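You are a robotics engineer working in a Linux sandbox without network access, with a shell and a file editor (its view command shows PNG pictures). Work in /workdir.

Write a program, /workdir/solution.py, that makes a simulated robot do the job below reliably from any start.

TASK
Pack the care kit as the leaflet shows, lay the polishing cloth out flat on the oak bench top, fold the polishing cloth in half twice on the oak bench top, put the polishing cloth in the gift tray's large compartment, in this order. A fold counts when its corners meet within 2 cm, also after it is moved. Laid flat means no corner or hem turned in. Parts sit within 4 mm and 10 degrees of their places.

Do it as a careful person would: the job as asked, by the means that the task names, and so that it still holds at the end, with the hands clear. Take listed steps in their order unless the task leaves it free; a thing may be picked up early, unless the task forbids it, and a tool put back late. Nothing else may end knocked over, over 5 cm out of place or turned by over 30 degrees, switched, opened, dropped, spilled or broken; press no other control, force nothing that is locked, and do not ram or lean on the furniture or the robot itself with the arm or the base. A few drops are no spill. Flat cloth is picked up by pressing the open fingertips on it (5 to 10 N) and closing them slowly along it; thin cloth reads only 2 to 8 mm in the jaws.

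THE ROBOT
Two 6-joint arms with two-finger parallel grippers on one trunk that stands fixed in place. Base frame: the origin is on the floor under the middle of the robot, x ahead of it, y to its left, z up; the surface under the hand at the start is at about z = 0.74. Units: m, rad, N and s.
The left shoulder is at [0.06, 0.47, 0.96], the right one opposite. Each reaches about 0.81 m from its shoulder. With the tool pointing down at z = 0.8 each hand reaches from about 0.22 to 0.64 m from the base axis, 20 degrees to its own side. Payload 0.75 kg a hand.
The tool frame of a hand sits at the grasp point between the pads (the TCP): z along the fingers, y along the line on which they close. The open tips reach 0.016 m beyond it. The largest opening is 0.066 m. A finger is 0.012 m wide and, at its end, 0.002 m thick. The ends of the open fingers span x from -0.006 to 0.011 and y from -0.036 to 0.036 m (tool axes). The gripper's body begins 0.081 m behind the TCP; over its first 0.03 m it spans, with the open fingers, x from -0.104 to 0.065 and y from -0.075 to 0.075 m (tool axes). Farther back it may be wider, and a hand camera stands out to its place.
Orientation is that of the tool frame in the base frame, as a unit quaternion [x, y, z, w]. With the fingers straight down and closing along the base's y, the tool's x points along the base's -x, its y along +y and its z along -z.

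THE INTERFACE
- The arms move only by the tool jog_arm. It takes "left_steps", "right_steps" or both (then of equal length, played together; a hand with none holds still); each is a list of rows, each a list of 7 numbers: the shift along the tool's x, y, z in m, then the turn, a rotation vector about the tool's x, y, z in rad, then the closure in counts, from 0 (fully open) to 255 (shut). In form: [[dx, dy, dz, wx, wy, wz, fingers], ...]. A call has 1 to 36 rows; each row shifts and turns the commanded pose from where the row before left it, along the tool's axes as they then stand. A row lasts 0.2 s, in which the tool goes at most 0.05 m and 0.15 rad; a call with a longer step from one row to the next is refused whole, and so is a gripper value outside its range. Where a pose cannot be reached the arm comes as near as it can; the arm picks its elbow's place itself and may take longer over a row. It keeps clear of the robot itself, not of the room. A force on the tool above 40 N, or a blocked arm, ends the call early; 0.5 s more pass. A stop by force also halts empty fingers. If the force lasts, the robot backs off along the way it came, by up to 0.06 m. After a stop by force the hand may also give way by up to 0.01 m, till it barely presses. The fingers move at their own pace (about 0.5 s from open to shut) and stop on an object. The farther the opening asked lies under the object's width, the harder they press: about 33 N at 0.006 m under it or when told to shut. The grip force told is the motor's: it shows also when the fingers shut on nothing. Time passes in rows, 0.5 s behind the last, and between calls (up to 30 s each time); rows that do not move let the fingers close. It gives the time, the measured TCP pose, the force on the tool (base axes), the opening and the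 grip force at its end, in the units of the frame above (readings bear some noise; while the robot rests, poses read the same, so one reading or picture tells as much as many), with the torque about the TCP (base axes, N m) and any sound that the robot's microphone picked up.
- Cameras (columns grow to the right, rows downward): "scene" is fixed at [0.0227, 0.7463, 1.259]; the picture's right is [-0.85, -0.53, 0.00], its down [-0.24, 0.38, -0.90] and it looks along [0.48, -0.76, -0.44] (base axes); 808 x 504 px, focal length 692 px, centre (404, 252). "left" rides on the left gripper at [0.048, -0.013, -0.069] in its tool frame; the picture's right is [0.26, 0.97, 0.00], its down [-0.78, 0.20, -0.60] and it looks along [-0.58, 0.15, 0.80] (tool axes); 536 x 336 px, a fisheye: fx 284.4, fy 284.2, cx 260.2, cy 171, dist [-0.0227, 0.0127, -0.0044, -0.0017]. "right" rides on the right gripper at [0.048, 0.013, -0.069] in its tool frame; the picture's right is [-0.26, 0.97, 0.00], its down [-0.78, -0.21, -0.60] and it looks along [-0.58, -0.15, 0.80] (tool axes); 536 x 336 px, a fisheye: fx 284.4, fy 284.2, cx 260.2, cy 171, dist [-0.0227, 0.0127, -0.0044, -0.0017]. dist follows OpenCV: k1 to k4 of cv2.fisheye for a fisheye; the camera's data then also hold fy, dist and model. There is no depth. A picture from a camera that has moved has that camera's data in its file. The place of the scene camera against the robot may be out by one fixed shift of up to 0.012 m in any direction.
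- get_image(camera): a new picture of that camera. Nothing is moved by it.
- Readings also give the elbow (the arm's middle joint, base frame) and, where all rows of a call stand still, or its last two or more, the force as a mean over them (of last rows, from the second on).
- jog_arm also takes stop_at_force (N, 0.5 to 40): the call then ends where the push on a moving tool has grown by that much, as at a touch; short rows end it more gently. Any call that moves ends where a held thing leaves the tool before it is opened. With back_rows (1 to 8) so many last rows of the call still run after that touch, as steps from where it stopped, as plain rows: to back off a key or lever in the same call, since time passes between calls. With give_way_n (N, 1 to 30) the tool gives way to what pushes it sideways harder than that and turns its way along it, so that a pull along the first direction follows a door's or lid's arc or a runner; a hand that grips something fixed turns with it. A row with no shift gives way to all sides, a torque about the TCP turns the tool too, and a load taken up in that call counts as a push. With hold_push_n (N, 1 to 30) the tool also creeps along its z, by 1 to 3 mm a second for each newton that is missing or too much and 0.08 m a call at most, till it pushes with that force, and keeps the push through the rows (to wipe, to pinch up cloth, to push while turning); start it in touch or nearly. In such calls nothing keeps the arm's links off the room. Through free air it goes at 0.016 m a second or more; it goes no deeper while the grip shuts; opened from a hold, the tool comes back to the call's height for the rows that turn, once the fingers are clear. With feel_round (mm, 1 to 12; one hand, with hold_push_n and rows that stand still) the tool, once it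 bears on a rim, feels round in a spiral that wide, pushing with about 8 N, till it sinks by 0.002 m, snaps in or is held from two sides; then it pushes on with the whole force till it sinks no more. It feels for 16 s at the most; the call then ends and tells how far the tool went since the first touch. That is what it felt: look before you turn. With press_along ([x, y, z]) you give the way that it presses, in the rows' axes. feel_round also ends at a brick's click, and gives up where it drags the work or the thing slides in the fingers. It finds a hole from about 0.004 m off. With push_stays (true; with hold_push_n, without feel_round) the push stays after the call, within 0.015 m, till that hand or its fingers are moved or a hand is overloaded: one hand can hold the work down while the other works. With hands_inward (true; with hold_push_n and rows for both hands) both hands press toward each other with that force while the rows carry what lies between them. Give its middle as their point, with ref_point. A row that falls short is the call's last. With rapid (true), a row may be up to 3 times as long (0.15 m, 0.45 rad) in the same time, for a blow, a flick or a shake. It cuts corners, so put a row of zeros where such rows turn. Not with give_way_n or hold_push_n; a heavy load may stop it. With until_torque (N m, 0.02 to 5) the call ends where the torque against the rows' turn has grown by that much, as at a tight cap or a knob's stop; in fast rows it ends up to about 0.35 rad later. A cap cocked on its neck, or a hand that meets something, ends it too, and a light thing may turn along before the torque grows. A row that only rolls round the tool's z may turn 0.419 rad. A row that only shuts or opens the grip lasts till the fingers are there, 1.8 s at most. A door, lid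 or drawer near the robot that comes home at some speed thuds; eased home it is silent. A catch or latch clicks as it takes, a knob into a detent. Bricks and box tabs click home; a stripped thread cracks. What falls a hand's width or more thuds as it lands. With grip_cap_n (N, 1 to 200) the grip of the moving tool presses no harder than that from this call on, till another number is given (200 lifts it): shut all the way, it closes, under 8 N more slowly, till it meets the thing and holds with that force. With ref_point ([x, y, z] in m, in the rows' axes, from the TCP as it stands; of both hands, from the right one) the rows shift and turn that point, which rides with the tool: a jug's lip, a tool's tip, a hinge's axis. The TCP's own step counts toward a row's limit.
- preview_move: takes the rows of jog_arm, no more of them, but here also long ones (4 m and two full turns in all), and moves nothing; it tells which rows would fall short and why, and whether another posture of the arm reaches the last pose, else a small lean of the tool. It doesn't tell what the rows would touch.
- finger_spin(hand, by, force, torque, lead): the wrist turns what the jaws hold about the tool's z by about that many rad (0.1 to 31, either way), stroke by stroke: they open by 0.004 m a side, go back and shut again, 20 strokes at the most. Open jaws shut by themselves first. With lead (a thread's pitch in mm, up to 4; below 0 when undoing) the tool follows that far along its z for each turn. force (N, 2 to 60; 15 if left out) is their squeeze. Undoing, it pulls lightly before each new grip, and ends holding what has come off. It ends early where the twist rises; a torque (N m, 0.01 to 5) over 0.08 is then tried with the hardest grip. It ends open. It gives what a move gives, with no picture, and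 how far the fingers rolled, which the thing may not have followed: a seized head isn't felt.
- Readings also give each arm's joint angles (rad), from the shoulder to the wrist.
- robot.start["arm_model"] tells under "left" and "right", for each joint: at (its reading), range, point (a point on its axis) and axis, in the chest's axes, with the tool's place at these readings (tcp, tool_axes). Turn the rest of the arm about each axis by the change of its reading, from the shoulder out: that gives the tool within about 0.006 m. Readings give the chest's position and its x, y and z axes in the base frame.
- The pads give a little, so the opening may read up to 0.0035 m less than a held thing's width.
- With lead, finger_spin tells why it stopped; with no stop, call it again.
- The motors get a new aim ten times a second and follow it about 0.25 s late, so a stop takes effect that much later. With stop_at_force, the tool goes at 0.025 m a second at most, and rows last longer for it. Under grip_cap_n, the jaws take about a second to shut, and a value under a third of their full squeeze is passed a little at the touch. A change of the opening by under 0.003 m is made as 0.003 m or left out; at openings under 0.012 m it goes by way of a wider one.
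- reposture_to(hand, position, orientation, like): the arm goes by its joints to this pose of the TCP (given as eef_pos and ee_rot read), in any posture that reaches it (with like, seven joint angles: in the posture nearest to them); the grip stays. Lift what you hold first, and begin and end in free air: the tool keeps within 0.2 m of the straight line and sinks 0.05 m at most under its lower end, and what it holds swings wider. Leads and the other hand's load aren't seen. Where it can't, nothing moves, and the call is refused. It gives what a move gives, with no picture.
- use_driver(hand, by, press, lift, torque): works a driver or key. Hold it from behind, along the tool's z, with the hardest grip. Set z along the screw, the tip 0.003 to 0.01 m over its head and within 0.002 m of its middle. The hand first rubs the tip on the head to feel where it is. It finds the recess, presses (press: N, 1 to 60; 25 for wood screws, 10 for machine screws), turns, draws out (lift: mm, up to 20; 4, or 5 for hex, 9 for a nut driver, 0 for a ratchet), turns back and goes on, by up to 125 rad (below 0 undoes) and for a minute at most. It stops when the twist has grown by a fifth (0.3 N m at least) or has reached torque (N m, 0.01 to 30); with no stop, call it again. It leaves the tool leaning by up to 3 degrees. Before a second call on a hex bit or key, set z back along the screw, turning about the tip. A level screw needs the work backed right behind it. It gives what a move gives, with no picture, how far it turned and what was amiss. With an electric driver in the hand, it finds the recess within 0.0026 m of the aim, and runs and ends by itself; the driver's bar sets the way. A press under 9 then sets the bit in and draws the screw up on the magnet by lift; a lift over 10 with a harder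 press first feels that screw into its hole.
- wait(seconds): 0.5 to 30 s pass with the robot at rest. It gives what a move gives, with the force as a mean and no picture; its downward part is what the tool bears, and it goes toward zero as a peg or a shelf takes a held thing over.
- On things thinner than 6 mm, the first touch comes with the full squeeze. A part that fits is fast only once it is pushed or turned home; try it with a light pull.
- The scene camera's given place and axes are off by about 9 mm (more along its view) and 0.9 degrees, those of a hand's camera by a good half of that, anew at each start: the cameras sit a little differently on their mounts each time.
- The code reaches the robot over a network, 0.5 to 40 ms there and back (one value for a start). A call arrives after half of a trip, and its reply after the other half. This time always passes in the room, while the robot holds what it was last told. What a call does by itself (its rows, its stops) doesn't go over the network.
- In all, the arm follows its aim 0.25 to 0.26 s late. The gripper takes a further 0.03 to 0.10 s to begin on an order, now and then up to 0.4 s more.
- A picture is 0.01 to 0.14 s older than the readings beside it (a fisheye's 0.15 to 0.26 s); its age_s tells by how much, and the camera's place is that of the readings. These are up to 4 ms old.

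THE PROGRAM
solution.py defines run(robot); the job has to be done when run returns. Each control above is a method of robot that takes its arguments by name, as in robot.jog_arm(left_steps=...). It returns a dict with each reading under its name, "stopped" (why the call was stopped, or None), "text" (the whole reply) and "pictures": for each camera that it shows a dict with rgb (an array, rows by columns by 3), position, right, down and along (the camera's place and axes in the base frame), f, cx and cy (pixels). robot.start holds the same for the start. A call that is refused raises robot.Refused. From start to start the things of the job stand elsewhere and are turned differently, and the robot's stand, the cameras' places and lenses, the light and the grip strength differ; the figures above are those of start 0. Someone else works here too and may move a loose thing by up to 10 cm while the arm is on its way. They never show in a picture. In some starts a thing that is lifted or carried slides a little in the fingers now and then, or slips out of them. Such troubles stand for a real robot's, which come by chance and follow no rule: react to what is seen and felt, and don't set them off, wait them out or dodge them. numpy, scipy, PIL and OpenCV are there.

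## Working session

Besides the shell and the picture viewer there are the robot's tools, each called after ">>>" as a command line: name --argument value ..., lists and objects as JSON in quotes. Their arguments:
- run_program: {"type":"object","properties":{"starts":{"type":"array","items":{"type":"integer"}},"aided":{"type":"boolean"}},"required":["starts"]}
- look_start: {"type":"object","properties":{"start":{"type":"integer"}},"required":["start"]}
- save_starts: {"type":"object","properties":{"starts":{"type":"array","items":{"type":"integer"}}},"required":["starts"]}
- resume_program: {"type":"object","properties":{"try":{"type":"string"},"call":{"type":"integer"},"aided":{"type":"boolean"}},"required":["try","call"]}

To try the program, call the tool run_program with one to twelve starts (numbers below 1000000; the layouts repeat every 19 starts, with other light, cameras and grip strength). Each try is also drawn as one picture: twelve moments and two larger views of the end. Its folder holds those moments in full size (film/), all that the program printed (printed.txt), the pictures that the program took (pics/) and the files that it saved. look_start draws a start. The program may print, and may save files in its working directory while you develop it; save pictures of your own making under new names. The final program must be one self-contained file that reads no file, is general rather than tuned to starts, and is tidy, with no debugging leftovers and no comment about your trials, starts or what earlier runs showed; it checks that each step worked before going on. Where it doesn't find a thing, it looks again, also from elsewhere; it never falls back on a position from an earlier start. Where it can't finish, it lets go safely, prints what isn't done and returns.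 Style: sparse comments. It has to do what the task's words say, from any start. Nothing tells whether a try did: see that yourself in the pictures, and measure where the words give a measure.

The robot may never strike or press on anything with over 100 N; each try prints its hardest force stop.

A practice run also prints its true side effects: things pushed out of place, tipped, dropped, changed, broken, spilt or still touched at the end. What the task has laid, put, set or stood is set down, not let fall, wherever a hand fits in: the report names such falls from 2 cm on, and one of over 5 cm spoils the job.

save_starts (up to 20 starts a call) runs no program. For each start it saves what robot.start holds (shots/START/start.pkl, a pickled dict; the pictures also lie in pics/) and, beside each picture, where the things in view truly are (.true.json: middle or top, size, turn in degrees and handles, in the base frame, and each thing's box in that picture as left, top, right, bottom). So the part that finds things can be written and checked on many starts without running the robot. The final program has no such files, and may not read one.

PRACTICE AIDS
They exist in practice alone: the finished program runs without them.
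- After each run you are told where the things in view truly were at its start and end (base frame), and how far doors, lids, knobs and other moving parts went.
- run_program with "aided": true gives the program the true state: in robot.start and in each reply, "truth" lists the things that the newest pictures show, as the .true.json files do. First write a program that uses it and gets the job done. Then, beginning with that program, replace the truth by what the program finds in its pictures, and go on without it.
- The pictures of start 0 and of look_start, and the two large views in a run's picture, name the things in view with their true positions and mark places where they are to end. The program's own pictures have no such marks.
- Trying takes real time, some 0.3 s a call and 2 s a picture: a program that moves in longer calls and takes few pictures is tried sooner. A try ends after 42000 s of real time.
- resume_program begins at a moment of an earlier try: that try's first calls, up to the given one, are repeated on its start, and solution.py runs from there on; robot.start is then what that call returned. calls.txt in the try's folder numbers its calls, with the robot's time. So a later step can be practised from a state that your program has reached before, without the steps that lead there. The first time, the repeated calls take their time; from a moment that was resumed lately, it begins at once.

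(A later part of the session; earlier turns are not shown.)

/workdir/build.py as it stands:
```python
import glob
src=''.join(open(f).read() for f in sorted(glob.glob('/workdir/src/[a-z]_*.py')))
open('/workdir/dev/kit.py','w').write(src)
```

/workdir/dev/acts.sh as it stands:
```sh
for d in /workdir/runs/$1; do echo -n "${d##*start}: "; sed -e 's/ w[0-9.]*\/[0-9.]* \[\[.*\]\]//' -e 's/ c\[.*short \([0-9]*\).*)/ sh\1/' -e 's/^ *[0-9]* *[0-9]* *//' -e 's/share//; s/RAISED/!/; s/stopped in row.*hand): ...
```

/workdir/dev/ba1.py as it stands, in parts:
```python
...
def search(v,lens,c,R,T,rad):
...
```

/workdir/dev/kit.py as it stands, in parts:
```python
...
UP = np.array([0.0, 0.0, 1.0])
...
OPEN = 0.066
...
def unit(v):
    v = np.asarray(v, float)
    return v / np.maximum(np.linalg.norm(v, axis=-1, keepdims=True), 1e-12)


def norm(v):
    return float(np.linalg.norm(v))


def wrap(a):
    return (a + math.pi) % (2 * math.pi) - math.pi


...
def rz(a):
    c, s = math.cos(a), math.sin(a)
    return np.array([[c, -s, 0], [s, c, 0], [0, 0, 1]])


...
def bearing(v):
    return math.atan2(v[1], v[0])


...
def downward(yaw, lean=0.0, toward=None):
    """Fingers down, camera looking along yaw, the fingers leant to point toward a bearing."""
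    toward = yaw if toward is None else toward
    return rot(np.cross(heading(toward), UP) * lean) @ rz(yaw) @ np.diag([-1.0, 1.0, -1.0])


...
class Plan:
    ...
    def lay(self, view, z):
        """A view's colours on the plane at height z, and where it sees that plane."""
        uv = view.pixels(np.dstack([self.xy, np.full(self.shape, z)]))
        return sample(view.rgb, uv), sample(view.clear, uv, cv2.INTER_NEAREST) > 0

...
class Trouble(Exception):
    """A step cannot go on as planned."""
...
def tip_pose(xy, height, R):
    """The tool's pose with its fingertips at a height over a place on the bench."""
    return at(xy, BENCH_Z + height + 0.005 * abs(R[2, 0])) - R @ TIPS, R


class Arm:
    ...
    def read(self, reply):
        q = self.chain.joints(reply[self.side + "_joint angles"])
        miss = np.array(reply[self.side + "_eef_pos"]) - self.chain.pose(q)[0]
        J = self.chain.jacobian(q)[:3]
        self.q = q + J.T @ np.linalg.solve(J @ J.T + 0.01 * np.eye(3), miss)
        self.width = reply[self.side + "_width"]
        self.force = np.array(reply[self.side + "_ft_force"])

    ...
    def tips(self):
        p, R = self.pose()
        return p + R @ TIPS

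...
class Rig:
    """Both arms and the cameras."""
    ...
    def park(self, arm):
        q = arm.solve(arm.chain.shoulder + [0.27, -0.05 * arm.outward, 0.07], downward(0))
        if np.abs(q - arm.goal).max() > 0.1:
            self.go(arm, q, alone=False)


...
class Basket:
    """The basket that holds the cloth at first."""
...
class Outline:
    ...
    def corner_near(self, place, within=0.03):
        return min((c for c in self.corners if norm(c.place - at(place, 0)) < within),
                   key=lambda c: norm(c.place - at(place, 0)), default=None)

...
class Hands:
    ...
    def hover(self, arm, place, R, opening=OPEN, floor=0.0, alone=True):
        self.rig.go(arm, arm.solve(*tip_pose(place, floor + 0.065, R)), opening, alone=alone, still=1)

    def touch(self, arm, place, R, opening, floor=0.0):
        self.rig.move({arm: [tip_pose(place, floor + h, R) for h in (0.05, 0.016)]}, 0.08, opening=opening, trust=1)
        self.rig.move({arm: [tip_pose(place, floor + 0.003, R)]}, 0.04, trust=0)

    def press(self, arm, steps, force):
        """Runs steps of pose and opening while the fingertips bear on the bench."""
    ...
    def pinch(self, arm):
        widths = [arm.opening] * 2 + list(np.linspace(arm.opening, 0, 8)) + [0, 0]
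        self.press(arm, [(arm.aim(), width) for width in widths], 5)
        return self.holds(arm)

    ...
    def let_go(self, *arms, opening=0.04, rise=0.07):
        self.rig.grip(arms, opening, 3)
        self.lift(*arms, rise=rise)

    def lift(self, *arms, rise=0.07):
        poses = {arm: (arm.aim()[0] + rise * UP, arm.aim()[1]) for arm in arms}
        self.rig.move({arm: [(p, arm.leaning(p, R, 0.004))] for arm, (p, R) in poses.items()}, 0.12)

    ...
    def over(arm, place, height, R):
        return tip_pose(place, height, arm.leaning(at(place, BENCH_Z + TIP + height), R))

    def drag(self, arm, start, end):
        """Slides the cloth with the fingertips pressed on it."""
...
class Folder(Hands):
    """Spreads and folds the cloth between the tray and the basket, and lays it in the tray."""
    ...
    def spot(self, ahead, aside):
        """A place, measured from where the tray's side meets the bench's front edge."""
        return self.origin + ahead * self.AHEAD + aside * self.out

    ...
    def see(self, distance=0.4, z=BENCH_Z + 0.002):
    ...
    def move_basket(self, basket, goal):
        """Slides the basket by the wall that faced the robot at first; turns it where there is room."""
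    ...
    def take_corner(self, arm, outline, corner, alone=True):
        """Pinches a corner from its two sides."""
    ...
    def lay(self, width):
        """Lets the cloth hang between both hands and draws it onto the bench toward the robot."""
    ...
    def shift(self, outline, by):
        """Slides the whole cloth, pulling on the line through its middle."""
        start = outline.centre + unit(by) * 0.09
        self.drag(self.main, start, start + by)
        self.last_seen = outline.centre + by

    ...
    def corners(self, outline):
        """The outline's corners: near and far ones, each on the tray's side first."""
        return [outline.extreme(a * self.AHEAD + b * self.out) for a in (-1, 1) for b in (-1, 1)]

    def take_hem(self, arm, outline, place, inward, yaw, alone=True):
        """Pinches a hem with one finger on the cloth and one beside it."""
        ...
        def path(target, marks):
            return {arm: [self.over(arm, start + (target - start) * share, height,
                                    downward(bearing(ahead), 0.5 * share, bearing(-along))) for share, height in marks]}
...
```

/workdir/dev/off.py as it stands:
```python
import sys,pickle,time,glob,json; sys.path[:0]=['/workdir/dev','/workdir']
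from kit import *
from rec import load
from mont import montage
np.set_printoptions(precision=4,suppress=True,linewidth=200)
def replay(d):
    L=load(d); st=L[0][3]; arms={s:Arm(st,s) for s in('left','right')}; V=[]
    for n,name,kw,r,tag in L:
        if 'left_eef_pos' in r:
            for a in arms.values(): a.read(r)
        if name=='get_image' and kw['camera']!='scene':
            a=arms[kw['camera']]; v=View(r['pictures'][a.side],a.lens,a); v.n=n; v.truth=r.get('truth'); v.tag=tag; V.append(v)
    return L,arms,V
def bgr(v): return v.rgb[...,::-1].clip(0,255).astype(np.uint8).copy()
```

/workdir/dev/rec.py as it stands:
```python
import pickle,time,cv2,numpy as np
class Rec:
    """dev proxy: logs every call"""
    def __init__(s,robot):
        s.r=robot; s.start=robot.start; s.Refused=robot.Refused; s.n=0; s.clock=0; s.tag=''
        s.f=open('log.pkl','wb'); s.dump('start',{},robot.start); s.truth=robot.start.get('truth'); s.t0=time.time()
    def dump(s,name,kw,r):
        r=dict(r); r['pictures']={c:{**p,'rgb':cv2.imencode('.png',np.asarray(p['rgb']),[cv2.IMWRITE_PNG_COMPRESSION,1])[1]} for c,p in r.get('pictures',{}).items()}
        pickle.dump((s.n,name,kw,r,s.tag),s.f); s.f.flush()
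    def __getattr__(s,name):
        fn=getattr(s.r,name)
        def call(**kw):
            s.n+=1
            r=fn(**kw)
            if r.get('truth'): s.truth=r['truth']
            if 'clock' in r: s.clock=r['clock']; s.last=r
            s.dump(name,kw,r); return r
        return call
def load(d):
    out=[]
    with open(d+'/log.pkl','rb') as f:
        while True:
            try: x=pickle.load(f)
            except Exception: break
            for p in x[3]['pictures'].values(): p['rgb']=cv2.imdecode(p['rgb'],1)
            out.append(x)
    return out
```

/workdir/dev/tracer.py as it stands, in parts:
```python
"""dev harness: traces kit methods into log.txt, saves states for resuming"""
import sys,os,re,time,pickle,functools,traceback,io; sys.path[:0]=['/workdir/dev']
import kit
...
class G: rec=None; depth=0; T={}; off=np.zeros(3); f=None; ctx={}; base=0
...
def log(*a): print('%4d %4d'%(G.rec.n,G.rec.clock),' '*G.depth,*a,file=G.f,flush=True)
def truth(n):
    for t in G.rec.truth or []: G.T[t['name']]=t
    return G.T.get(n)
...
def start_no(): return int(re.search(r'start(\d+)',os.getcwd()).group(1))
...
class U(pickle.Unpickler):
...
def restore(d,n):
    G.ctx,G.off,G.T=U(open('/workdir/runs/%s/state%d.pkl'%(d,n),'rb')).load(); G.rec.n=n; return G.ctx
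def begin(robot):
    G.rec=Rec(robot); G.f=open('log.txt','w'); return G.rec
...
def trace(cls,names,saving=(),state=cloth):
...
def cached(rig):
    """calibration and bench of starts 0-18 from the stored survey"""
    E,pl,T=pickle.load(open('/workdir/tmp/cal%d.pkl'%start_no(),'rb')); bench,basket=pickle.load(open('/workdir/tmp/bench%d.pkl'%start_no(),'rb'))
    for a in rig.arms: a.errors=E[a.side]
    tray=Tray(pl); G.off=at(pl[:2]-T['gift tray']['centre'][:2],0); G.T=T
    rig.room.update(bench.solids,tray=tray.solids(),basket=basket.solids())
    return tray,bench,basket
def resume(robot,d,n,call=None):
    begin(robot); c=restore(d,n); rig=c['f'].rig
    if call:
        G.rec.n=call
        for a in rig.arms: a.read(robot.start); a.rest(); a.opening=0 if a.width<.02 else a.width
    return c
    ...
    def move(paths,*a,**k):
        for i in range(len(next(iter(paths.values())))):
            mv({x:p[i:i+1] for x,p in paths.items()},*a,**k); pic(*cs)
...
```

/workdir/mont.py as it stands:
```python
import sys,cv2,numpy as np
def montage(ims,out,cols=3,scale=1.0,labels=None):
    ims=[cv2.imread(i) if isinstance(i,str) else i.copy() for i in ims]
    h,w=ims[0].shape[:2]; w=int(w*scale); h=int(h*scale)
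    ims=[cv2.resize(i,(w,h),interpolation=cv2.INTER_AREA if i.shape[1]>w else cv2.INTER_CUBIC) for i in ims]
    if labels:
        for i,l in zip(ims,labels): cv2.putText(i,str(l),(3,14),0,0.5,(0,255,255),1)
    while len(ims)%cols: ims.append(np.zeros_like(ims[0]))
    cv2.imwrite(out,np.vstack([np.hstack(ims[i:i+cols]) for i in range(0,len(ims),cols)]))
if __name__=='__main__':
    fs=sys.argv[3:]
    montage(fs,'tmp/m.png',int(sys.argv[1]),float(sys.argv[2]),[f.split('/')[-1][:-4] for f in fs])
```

View /workdir/tmp/m.png

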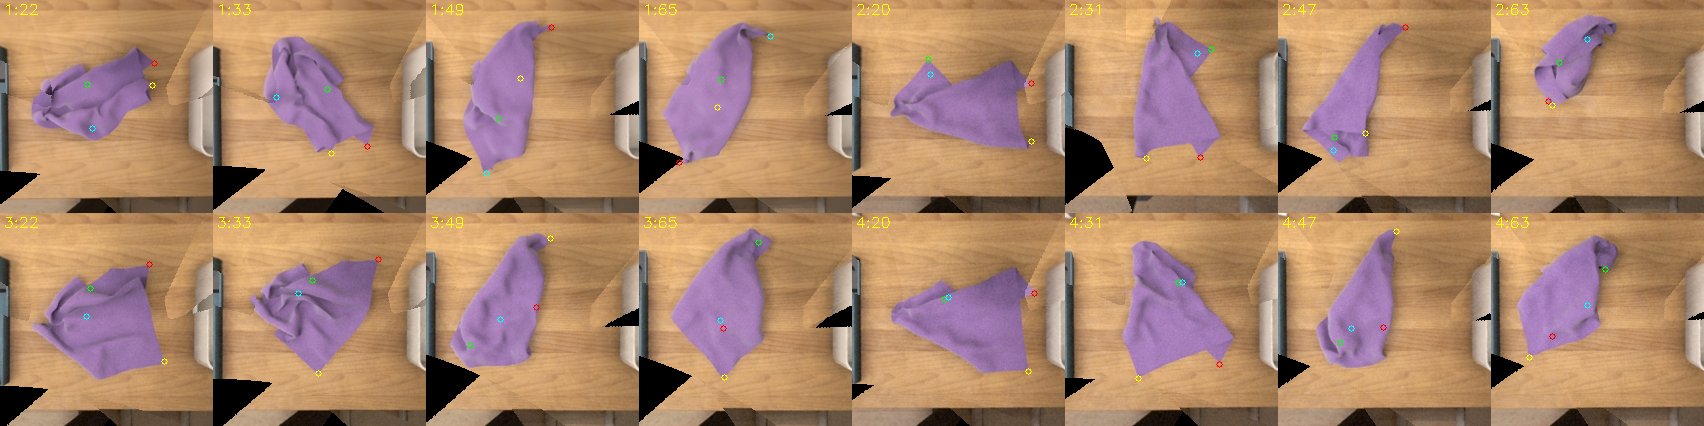

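```bash
cd /workdir
cat > tmp/e.py <<'E'
import sys; sys.path[:0]=['/workdir/dev']; from ed import *
fn('l','lift_out','''
    def draw_out(self, basket, depth, aside=0.0):
        """Pinches the cloth at the basket's wall and draws it over that wall, so that two corners trail behind."""
        arm, leave = self.main, -self.out
        place, R = basket.place + depth * leave + aside * self.AHEAD, downward(bearing(leave), 0.4)
        self.hover(arm, place, R, 0.04, 0.03)
        self.touch(arm, place, R, 0.04, 0.007)
        if not self.pinch(arm):
            raise Trouble("the cloth cannot be pinched in the basket")
        self.rig.move({arm: [self.over(arm, place + (far - depth) * leave, height, R) for far, height in (
            (depth, 0.08), (0.135, 0.08), (0.215, 0.03), (0.395, 0.02), (0.395, 0.012))]}, 0.1)
        self.let_go(arm)
        self.last_seen, self.hung_from = basket.place + 0.3 * leave, basket.place + 0.395 * leave

    def turn(self, outline, to, by):
        """Slides and turns the cloth under the open fingertips."""
        arm, yaw = self.main, bearing(outline.centre - self.main.chain.shoulder) - by / 2
        self.hover(arm, outline.centre, downward(yaw))
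        self.touch(arm, outline.centre, downward(yaw), OPEN)
        count = int(max(abs(by) / 0.09, norm(to - outline.centre) / 0.012)) + 3
        self.press(arm, [(tip_pose(outline.centre + t * (to - outline.centre), 0.003, downward(yaw + t * by)), OPEN)
                         for t in np.r_[0, np.linspace(0, 1, count), 1]], 3)
        self.lift(arm)
        self.last_seen, self.hung_from = to, to + rz(by) @ (self.hung_from - outline.centre)
''')
E
python3 tmp/e.py; python3 build.py
cat > dev/x2.py <<'E'
import sys; sys.path[:0]=['/workdir/dev']
from tracer import *
trace(Folder,'see move_basket draw_out drag lay take_hem turn take_corner trail',saving=('see',))
@guarded
def run(robot):
    rig=Rig(begin(robot)); tray,bench,basket=cached(rig); k=start_no()
    f=Folder(rig,tray,bench,-1); G.ctx=dict(f=f,home=basket,quiet=('basket','walls')); arm=f.main
    rig.park(rig.left)
    yaw,depth,aside={5:(0,.06,0),7:(0,.05,0),8:(-1.57,.072,.025),9:(-1.57,.072,-.025),10:(0,.06,-.025)}[k]
    b=G.ctx['b']=f.move_basket(basket,Basket(f.spot(.19,.49),yaw))
    f.draw_out(b,depth,aside); o=f.see()
    def pair(o):
        T=np.array(truth('polishing cloth')['own_corners'])[[2,3] if yaw==0 else [3,0]]+G.off
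        return [o.corner_near(t,.1) for t in T]
    A,B=pair(o); by=wrap(bearing(f.out)-bearing(B.place-A.place))
    f.turn(o,f.spot(.06,.08)+rz(by)@(o.centre-A.place),by*1.1); o=f.see(); A,B=pair(o)
    f.take_corner(f.helper,o,A); f.take_corner(f.main,o,B,alone=False); f.lay(.21); o=f.see()
    f.shift(o,f.spot(.22,.2)-o.centre); f.see()
E
cp dev/x2.py solution.py
```

```text
(no output)
```

>>> run_program --starts '[5,7,8,9,10]' --aided true

```text
start 5: the program ran to its end; ended at 172 s after 74 calls; force stops 0; side effects: care basket was pushed out of place; picture: runs/042_start5/film.png
truly, at the start (base frame, m): silver dip jar middle [0.326, 0.266, 0.772], turned 96.0 degrees; gem wash bottle middle [0.583, 0.298, 0.786], turned 19.0 degrees; rouge stick middle [0.394, 0.249, 0.78], turned 176.0 degrees; polish stick middle [0.406, 0.348, 0.75], turned 2.0 degrees; buffing block middle [0.524, 0.285, 0.771], turned 37.0 degrees; polishing cloth middle [0.583, -0.443, 0.759], its own corners [[0.709, -0.42, 0.781], [0.555, -0.325, 0.745], [0.458, -0.453, 0.745], [0.619, -0.54, 0.747]], 41% lying open; oak bench top top [0.645, 0.085, 0.74], turned -90.0 degrees; gift tray's large compartment top [0.396, 0.085, 0.745], turned -90.0 degrees; care goods board middle [0.453, 0.269, 0.744], turned -88.0 degrees; gift tray middle [0.43, 0.085, 0.753], turned -90.0 degrees; care kit leaflet middle [0.785, 0.101, 0.873], turned -94.0 degrees
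truly, at the end (base frame, m): silver dip jar middle [0.326, 0.266, 0.772], turned 96.0 degrees; gem wash bottle middle [0.583, 0.298, 0.786], turned 19.0 degrees; rouge stick middle [0.394, 0.249, 0.78], turned 176.0 degrees; polish stick middle [0.406, 0.348, 0.75], turned 2.0 degrees; buffing block middle [0.524, 0.285, 0.771], turned 37.0 degrees; polishing cloth middle [0.466, -0.228, 0.745], its own corners [[0.537, -0.369, 0.741], [0.609, -0.104, 0.743], [0.331, -0.104, 0.746], [0.342, -0.347, 0.741]], 82% lying open; oak bench top top [0.645, 0.085, 0.74], turned -90.0 degrees; gift tray's large compartment top [0.396, 0.085, 0.745], turned -90.0 degrees; care goods board middle [0.453, 0.269, 0.744], turned -88.0 degrees; gift tray middle [0.43, 0.085, 0.753], turned -90.0 degrees; teal t-shirt middle [0.627, 0.63, 0.766], its own corners (two of the hem, then the upper outer ends) [[0.604, 0.685, 0.746], [0.651, 0.66, 0.742], [0.593, 0.621, 0.741], [0.773, 0.632, 0.747]], the middle of its top edge [0.665, 0.591, 0.742], 20% lying open

start 7: the program ran to its end; ended at 85 s after 39 calls; force stops 0; side effects: care basket was pushed out of place; picture: runs/042_start7/film.png
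truly, at the start (base frame, m): silver dip jar middle [0.443, 0.265, 0.772], turned -90.0 degrees; gem wash bottle middle [0.558, 0.294, 0.786], turned 25.0 degrees; rouge stick middle [0.544, 0.214, 0.772], turned -174.0 degrees; polish stick middle [0.38, 0.206, 0.77], turned 6.0 degrees; buffing block middle [0.326, 0.265, 0.771], turned -90.0 degrees; polishing cloth middle [0.691, -0.315, 0.759], its own corners [[0.796, -0.241, 0.781], [0.616, -0.22, 0.745], [0.582, -0.377, 0.745], [0.764, -0.387, 0.747]], 40% lying open; oak bench top top [0.645, 0.085, 0.74], turned -90.0 degrees; gift tray's large compartment top [0.396, 0.085, 0.745], turned -90.0 degrees; teal t-shirt middle [0.627, 0.63, 0.766], its own corners (two of the hem, then the upper outer ends) [[0.604, 0.685, 0.746], [0.651, 0.66, 0.742], [0.593, 0.621, 0.741], [0.773, 0.632, 0.747]], the middle of its top edge [0.665, 0.591, 0.742], 20% lying open; gift tray middle [0.43, 0.085, 0.753], turned -90.0 degrees
truly, at the end (base frame, m): silver dip jar middle [0.443, 0.265, 0.772], turned -90.0 degrees; gem wash bottle middle [0.558, 0.294, 0.786], turned 25.0 degrees; rouge stick middle [0.544, 0.214, 0.772], turned -174.0 degrees; polish stick middle [0.38, 0.206, 0.77], turned 6.0 degrees; buffing block middle [0.326, 0.265, 0.771], turned -90.0 degrees; polishing cloth middle [0.427, -0.201, 0.749], its own corners [[0.398, -0.225, 0.741], [0.425, -0.142, 0.741], [0.302, -0.186, 0.741], [0.35, -0.326, 0.741]], 41% lying open; oak bench top top [0.645, 0.085, 0.74], turned -90.0 degrees; gift tray's large compartment top [0.396, 0.085, 0.745], turned -90.0 degrees; care goods board middle [0.44, 0.265, 0.744], turned -90.0 degrees; gift tray middle [0.43, 0.085, 0.753], turned -90.0 degrees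; teal t-shirt middle [0.627, 0.63, 0.766], its own corners (two of the hem, then the upper outer ends) [[0.604, 0.685, 0.746], [0.651, 0.66, 0.742], [0.593, 0.621, 0.741], [0.773, 0.632, 0.747]], the middle of its top edge [0.665, 0.591, 0.742], 20% lying open

start 8: the program ran to its end; ended at 169 s after 76 calls; force stops 0; side effects: care basket was pushed out of place; picture: runs/042_start8/film.png
truly, at the start (base frame, m): silver dip jar middle [0.456, 0.273, 0.772], turned -86.0 degrees; gem wash bottle middle [0.516, 0.283, 0.786], turned 179.0 degrees; rouge stick middle [0.637, 0.207, 0.75], turned -170.0 degrees; polish stick middle [0.403, 0.286, 0.78], turned 180.0 degrees; buffing block middle [0.294, 0.279, 0.769], turned -131.0 degrees; polishing cloth middle [0.633, -0.456, 0.759], its own corners [[0.699, -0.346, 0.781], [0.526, -0.401, 0.745], [0.559, -0.557, 0.745], [0.73, -0.493, 0.747]], 40% lying open; oak bench top top [0.645, 0.085, 0.74], turned -90.0 degrees; gift tray's large compartment top [0.395, 0.085, 0.745], turned -90.0 degrees; teal t-shirt middle [0.627, 0.63, 0.766], its own corners (two of the hem, then the upper outer ends) [[0.604, 0.685, 0.746], [0.651, 0.66, 0.742], [0.593, 0.621, 0.741], [0.773, 0.632, 0.747]], the middle of its top edge [0.665, 0.591, 0.742], 20% lying open; gift tray middle [0.43, 0.085, 0.753], turned -90.0 degrees
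truly, at the end (base frame, m): silver dip jar middle [0.456, 0.273, 0.772], turned -86.0 degrees; gem wash bottle middle [0.516, 0.283, 0.786], turned 179.0 degrees; rouge stick middle [0.637, 0.207, 0.75], turned -170.0 degrees; polish stick middle [0.403, 0.286, 0.78], turned 180.0 degrees; buffing block middle [0.294, 0.279, 0.769], turned -131.0 degrees; polishing cloth middle [0.472, -0.21, 0.744], its own corners [[0.341, -0.354, 0.755], [0.6, -0.34, 0.743], [0.58, -0.164, 0.741], [0.342, -0.084, 0.752]], 89% lying open; oak bench top top [0.645, 0.085, 0.74], turned -90.0 degrees; care goods board middle [0.453, 0.272, 0.744], turned -86.0 degrees; gift tray middle [0.43, 0.085, 0.753], turned -90.0 degrees; teal t-shirt middle [0.627, 0.63, 0.766], its own corners (two of the hem, then the upper outer ends) [[0.604, 0.685, 0.746], [0.651, 0.66, 0.742], [0.593, 0.621, 0.741], [0.773, 0.632, 0.747]], the middle of its top edge [0.665, 0.591, 0.742], 20% lying open

start 9: the program ran to its end; ended at 158 s after 72 calls; force stops 0; side effects: care basket was pushed out of place; picture: runs/042_start9/film.png
truly, at the start (base frame, m): silver dip jar middle [0.3, 0.265, 0.772], turned 167.0 degrees; gem wash bottle middle [0.578, 0.233, 0.786], turned 119.0 degrees; rouge stick middle [0.497, 0.294, 0.78], turned 12.0 degrees; polish stick middle [0.57, 0.353, 0.75], turned 1.0 degrees; buffing block middle [0.378, 0.333, 0.751], turned -90.0 degrees; polishing cloth middle [0.506, -0.325, 0.759], its own corners [[0.587, -0.226, 0.781], [0.408, -0.253, 0.745], [0.416, -0.413, 0.745], [0.595, -0.376, 0.747]], 40% lying open; oak bench top top [0.645, 0.085, 0.74], turned -90.0 degrees; gift tray's large compartment top [0.395, 0.085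, 0.745], turned -90.0 degrees; gift tray middle [0.43, 0.085, 0.753], turned -90.0 degrees; care goods board middle [0.44, 0.265, 0.744], turned -90.0 degrees; small basket middle [0.502, -0.324, 0.77], turned -87.0 degrees; care kit leaflet middle [0.78, 0.054, 0.873], turned -105.0 degrees
truly, at the end (base frame, m): silver dip jar middle [0.3, 0.265, 0.772], turned 167.0 degrees; gem wash bottle middle [0.578, 0.233, 0.786], turned 119.0 degrees; rouge stick middle [0.497, 0.294, 0.78], turned 12.0 degrees; polish stick middle [0.57, 0.353, 0.75], turned 1.0 degrees; buffing block middle [0.378, 0.333, 0.751], turned -90.0 degrees; polishing cloth middle [0.451, -0.21, 0.745], its own corners [[0.337, -0.339, 0.762], [0.599, -0.32, 0.741], [0.508, -0.144, 0.741], [0.332, -0.171, 0.741]], 76% lying open; oak bench top top [0.645, 0.085, 0.74], turned -90.0 degrees; gift tray's large compartment top [0.395, 0.085, 0.745], turned -90.0 degrees; care goods board middle [0.44, 0.265, 0.744], turned -90.0 degrees; gift tray middle [0.43, 0.085, 0.753], turned -90.0 degrees

start 10: the program ran to its end; ended at 112 s after 49 calls; force stops 0; side effects: care basket was pushed out of place; care cloth is still touched; picture: runs/042_start10/film.png
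truly, at the start (base frame, m): silver dip jar middle [0.447, 0.243, 0.772], turned -78.0 degrees; gem wash bottle middle [0.627, 0.261, 0.756], turned 88.0 degrees; rouge stick middle [0.301, 0.342, 0.75], turned 0.0 degrees; polish stick middle [0.315, 0.206, 0.77], turned 113.0 degrees; buffing block middle [0.326, 0.265, 0.771], turned -90.0 degrees; polishing cloth middle [0.592, -0.406, 0.759], its own corners [[0.633, -0.285, 0.781], [0.475, -0.374, 0.745], [0.54, -0.52, 0.745], [0.694, -0.422, 0.747]], 40% lying open; oak bench top top [0.645, 0.085, 0.74], turned -90.0 degrees; gift tray's large compartment top [0.396, 0.085, 0.745], turned -90.0 degrees; care goods board middle [0.44, 0.265, 0.744], turned -90.0 degrees; gift tray middle [0.43, 0.085, 0.753], turned -90.0 degrees
truly, at the end (base frame, m): silver dip jar middle [0.447, 0.243, 0.772], turned -78.0 degrees; gem wash bottle middle [0.627, 0.261, 0.756], turned 88.0 degrees; rouge stick middle [0.301, 0.342, 0.75], turned 0.0 degrees; polish stick middle [0.315, 0.206, 0.77], turned 113.0 degrees; buffing block middle [0.326, 0.265, 0.771], turned -90.0 degrees; polishing cloth middle [0.53, -0.314, 0.901], its own corners [[0.525, -0.275, 0.825], [0.563, -0.313, 0.741], [0.501, -0.369, 0.854], [0.498, -0.315, 1.039]], 14% lying open; oak bench top top [0.645, 0.085, 0.74], turned -90.0 degrees; gift tray's large compartment top [0.396, 0.085, 0.745], turned -90.0 degrees; gift tray middle [0.43, 0.085, 0.753], turned -90.0 degrees; care kit leaflet middle [0.75, 0.059, 0.873], turned -93.0 degrees; small basket middle [0.446, -0.512, 0.77], turned -90.0 degrees
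```

```bash
cd /workdir; sh dev/acts.sh '042_*' | cut -c1-500; python3 dev/sees.py '042_*' 0 4 8
```

```text
10: move_basket@1 [443, -518] -0 0.42;draw_out@13 0.43;see@20 0.40 sh124 0.43;turn@26 0.44;see@31 0.41 sh135 0.44;take_corner@37 left 0.43;take_corner@43 right 0.41;stopped the held thing left the tool;lay@48 ! Stopped(' the held thing left the tool;EXC Stopped(' the held thing left the tool;
5: move_basket@1 [436, -517] -0 0.42;draw_out@15 0.47;see@22 0.43 sh90 0.47;turn@28 0.47;see@33 0.44 sh100 0.47;take_corner@39 left 0.44;take_corner@45 right 0.44;lay@50 True 0.78;see@54 0.74 sh50 0.78;drag@63 right 0.82;see@68 0.77 sh55 0.82;
7: move_basket@1 [444, -511] -0 0.41;draw_out@15 0.47;see@22 0.44 sh113 0.47;turn@28 0.41;see@33 0.38 sh104 0.41;take_corner@39 ! Trouble('the hand has no room at the cloth');EXC Trouble('the hand has no room at the cloth') [('run', 17), ('take_;
8: move_basket@1 [445, -515] -89 0.40;draw_out@15 0.57;see@22 0.52 sh109 0.57;turn@28 0.56;see@33 0.51 sh125 0.56;take_corner@39 left 0.54;take_corner@45 right 0.51;lay@50 True 0.85;see@54 0.82 sh37 0.85;drag@63 right 0.89;see@68 0.84 sh56 0.89;
9: move_basket@1 [438, -509] -89 0.41;draw_out@15 0.54;see@22 0.49 sh135 0.54;turn@28 0.55;see@33 0.51 sh127 0.55;take_corner@39 left 0.52;take_corner@45 right 0.48;lay@50 True 0.69;see@54 0.65 sh50 0.69;drag@61 right 0.76;see@66 0.72 sh44 0.76;
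```

View /workdir/tmp/m.png

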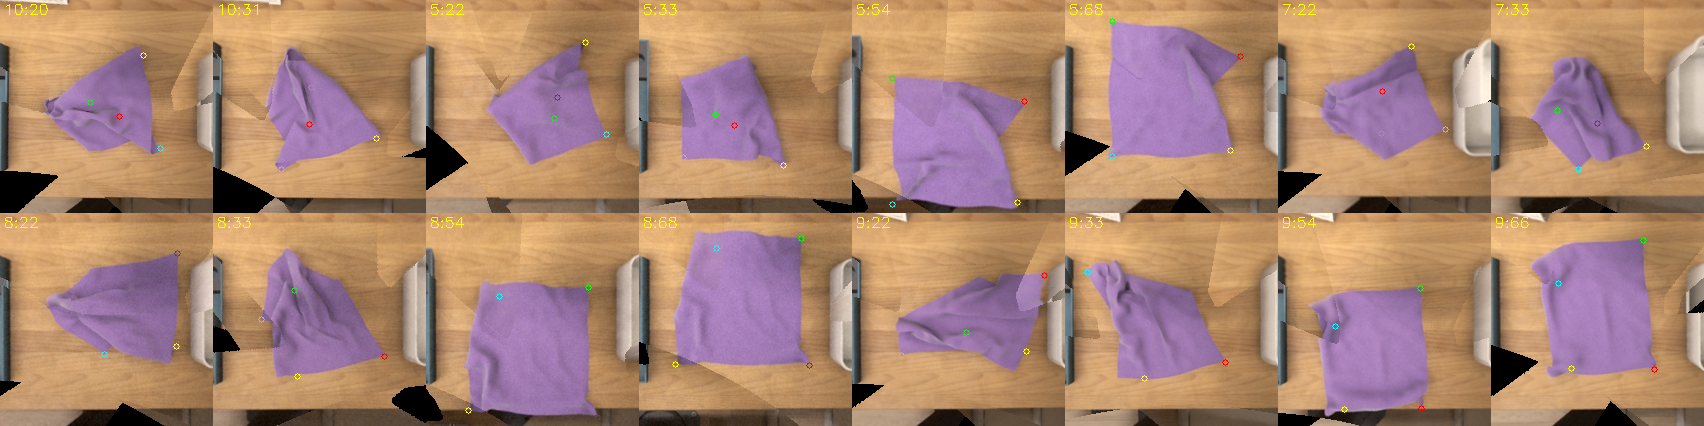

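```bash
cd /workdir
cat > tmp/e.py <<'E'
import sys; sys.path[:0]=['/workdir/dev']; from ed import *
sub('dev/tracer.py',"def resume(robot,d,n,call=None):\n    begin(robot); c=restore(d,n)","def resume(robot,d,n,call=None):\n    begin(robot); c=restore(d,n); G.rec.dump('start',{},{**pickle.load(open('/workdir/shots/0/start.pkl','rb')),**robot.start}) if 0 else 0")
E
cat > dev/x3.py <<'E'
import sys; sys.path[:0]=['/workdir/dev']
from tracer import *
trace(Folder,'see move_basket draw_out drag lay take_hem turn take_corner trail',saving=('see',))
@guarded
def run(robot):
    k=start_no(); c=resume(robot,'042_start%d'%k,{5:68,8:68,9:66}[k]); f=c['f']; rig=f.rig; arm=f.main
    c['b']=f.move_basket(c['b'],Basket(f.spot(.47,.45),0.))
    o=f.see(); n0,n1,f0,f1=f.corners(o)
    if k==5:
        f.drag(arm,f1+.03*unit(o.centre-f1),f1+[.07,0,0]); o=f.see()
    else:
        s=o.centre+.09*f.out; f.drag(arm,s,s+[-.04,-.2,0]); f.last_seen=o.centre+[-.04,-.2,0]; o=f.see()
    f.shift(o,f.spot(.17,.185)-o.centre); o=f.see()
    for i in range(2):
        n0,n1,f0,f1=f.corners(o); al=unit(n1-n0); inw=np.cross(UP,al)
        f.take_hem(f.helper,o,n0+.035*al,inw,bearing(al)); f.take_hem(arm,o,n1-.035*al,inw,bearing(al),alone=False)
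        w=norm(arm.tips()-f.helper.tips()); log('span',w)
        f.lay(max(w,.195)); o=f.see(); f.shift(o,f.spot(.18,.185)-o.centre); o=f.see()
E
cp dev/x3.py solution.py; cat > dev/x.txt <<'E'
E
python3 - <<'E'
s=open('/workdir/dev/off.py').read()
s=s.replace("L=load(d); st=L[0][3];","L=load(d); st=L[0][3]\n    if 'arm_model' not in st or len(st['pictures'])<3: st=pickle.load(open('/workdir/shots/%d/start.pkl'%int(re.search(r'start(\\d+)',d).group(1)),'rb'))\n   ").replace("import sys,","import re,sys,")
open('/workdir/dev/off.py','w').write(s)
E
```

```text
(no output)
```

>>> resume_program --try "042_start8" --call 68 --aided true

```text
start 8: the program ran to its end; ended at 404 s after 110 calls; force stops 0; side effects: care basket was pushed out of place; picture: runs/043_start8/film.png
truly, at the start (base frame, m): silver dip jar middle [0.456, 0.273, 0.772], turned -86.0 degrees; gem wash bottle middle [0.516, 0.283, 0.786], turned 179.0 degrees; rouge stick middle [0.637, 0.207, 0.75], turned -170.0 degrees; polish stick middle [0.403, 0.286, 0.78], turned 180.0 degrees; buffing block middle [0.294, 0.279, 0.769], turned -131.0 degrees; polishing cloth middle [0.633, -0.456, 0.759], its own corners [[0.699, -0.346, 0.781], [0.526, -0.401, 0.745], [0.559, -0.557, 0.745], [0.73, -0.493, 0.747]], 40% lying open; oak bench top top [0.645, 0.085, 0.74], turned -90.0 degrees; gift tray's large compartment top [0.395, 0.085, 0.745], turned -90.0 degrees; teal t-shirt middle [0.627, 0.63, 0.766], its own corners (two of the hem, then the upper outer ends) [[0.604, 0.685, 0.746], [0.651, 0.66, 0.742], [0.593, 0.621, 0.741], [0.773, 0.632, 0.747]], the middle of its top edge [0.665, 0.591, 0.742], 20% lying open; gift tray middle [0.43, 0.085, 0.753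], turned -90.0 degrees
truly, at the end (base frame, m): silver dip jar middle [0.456, 0.273, 0.772], turned -86.0 degrees; gem wash bottle middle [0.516, 0.283, 0.786], turned 179.0 degrees; rouge stick middle [0.637, 0.207, 0.75], turned -170.0 degrees; polish stick middle [0.403, 0.286, 0.78], turned 180.0 degrees; polishing cloth middle [0.425, -0.212, 0.742], its own corners [[0.279, -0.346, 0.742], [0.544, -0.351, 0.743], [0.566, -0.079, 0.741], [0.294, -0.079, 0.745]], 98% lying open; oak bench top top [0.645, 0.085, 0.74], turned -90.0 degrees; gift tray's large compartment top [0.395, 0.085, 0.745], turned -90.0 degrees; gift tray middle [0.43, 0.085, 0.753], turned -90.0 degrees; care goods board middle [0.453, 0.272, 0.744], turned -86.0 degrees; teal t-shirt middle [0.627, 0.63, 0.766], its own corners (two of the hem, then the upper outer ends) [[0.604, 0.685, 0.746], [0.651, 0.66, 0.742], [0.593, 0.621, 0.741], [0.773, 0.632, 0.747]], the middle of its top edge [0.665, 0.591, 0.742], 20% lying open
```

>>> resume_program --try "042_start5" --call 68 --aided true

```text
start 5: the program ran to its end; ended at 403 s after 107 calls; force stops 0; side effects: care basket was pushed out of place; picture: runs/044_start5/film.png
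truly, at the start (base frame, m): silver dip jar middle [0.326, 0.266, 0.772], turned 96.0 degrees; gem wash bottle middle [0.583, 0.298, 0.786], turned 19.0 degrees; rouge stick middle [0.394, 0.249, 0.78], turned 176.0 degrees; polish stick middle [0.406, 0.348, 0.75], turned 2.0 degrees; buffing block middle [0.524, 0.285, 0.771], turned 37.0 degrees; polishing cloth middle [0.583, -0.443, 0.759], its own corners [[0.709, -0.42, 0.781], [0.555, -0.325, 0.745], [0.458, -0.453, 0.745], [0.619, -0.54, 0.747]], 41% lying open; oak bench top top [0.645, 0.085, 0.74], turned -90.0 degrees; gift tray's large compartment top [0.396, 0.085, 0.745], turned -90.0 degrees; care goods board middle [0.453, 0.269, 0.744], turned -88.0 degrees; gift tray middle [0.43, 0.085, 0.753], turned -90.0 degrees; care kit leaflet middle [0.785, 0.101, 0.873], turned -94.0 degrees
truly, at the end (base frame, m): silver dip jar middle [0.326, 0.266, 0.772], turned 96.0 degrees; gem wash bottle middle [0.583, 0.298, 0.786], turned 19.0 degrees; rouge stick middle [0.394, 0.249, 0.78], turned 176.0 degrees; polish stick middle [0.406, 0.348, 0.75], turned 2.0 degrees; buffing block middle [0.524, 0.285, 0.771], turned 37.0 degrees; polishing cloth middle [0.43, -0.208, 0.742], its own corners [[0.582, -0.338, 0.741], [0.559, -0.061, 0.743], [0.289, -0.091, 0.747], [0.306, -0.357, 0.741]], 100% lying open; oak bench top top [0.645, 0.085, 0.74], turned -90.0 degrees; gift tray's large compartment top [0.396, 0.085, 0.745], turned -90.0 degrees; gift tray middle [0.43, 0.085, 0.753], turned -90.0 degrees; care goods board middle [0.453, 0.269, 0.744], turned -88.0 degrees; teal t-shirt middle [0.627, 0.63, 0.766], its own corners (two of the hem, then the upper outer ends) [[0.604, 0.685, 0.746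], [0.651, 0.66, 0.742], [0.593, 0.621, 0.741], [0.773, 0.632, 0.747]], the middle of its top edge [0.665, 0.591, 0.742], 20% lying open
```

```bash
cd /workdir; ls runs | tail -2; sh dev/acts.sh '04[34]_*' | cut -c1-700; python3 dev/sees.py '04[34]_*' 0 7 7
```

```text
043_start8
044_start5
8: move_basket@68 [721, -477] -1 0.89;see@82 0.84 sh56 0.89;drag@90 right 0.97;see@95 0.91 sh18 0.97;drag@101 right 0.98;see@106 0.92 sh17 0.98;take_hem@112 left 0.97;take_hem@118 right 0.90;span 0.19800805194488744;lay@123 True 0.96;see@127 0.92 sh18 0.96;drag@134 right 0.97;see@139 0.91 sh23 0.97;take_hem@145 left 0.96;take_hem@151 right 0.90;span 0.18547458503511494;lay@156 True 0.89;see@160 0.84 sh39 0.89;drag@167 right 0.98;see@172 0.92 sh21 0.98;
5: move_basket@68 [717, -483] -0 0.82;see@80 0.78 sh54 0.82;drag@86 right 0.87;see@91 0.83 sh44 0.87;drag@97 right 0.91;see@102 0.86 sh39 0.91;take_hem@108 left 0.87;take_hem@114 right 0.85;span 0.15930743223133256;lay@119 True 0.93;see@123 0.88 sh28 0.93;drag@130 right 0.96;see@135 0.92 sh22 0.96;take_hem@141 left 0.93;take_hem@147 right 0.92;span 0.17388756537258454;lay@153 True 0.96;see@157 0.93 sh23 0.96;drag@164 right 1.00;see@169 0.95 sh13 1.00;
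```

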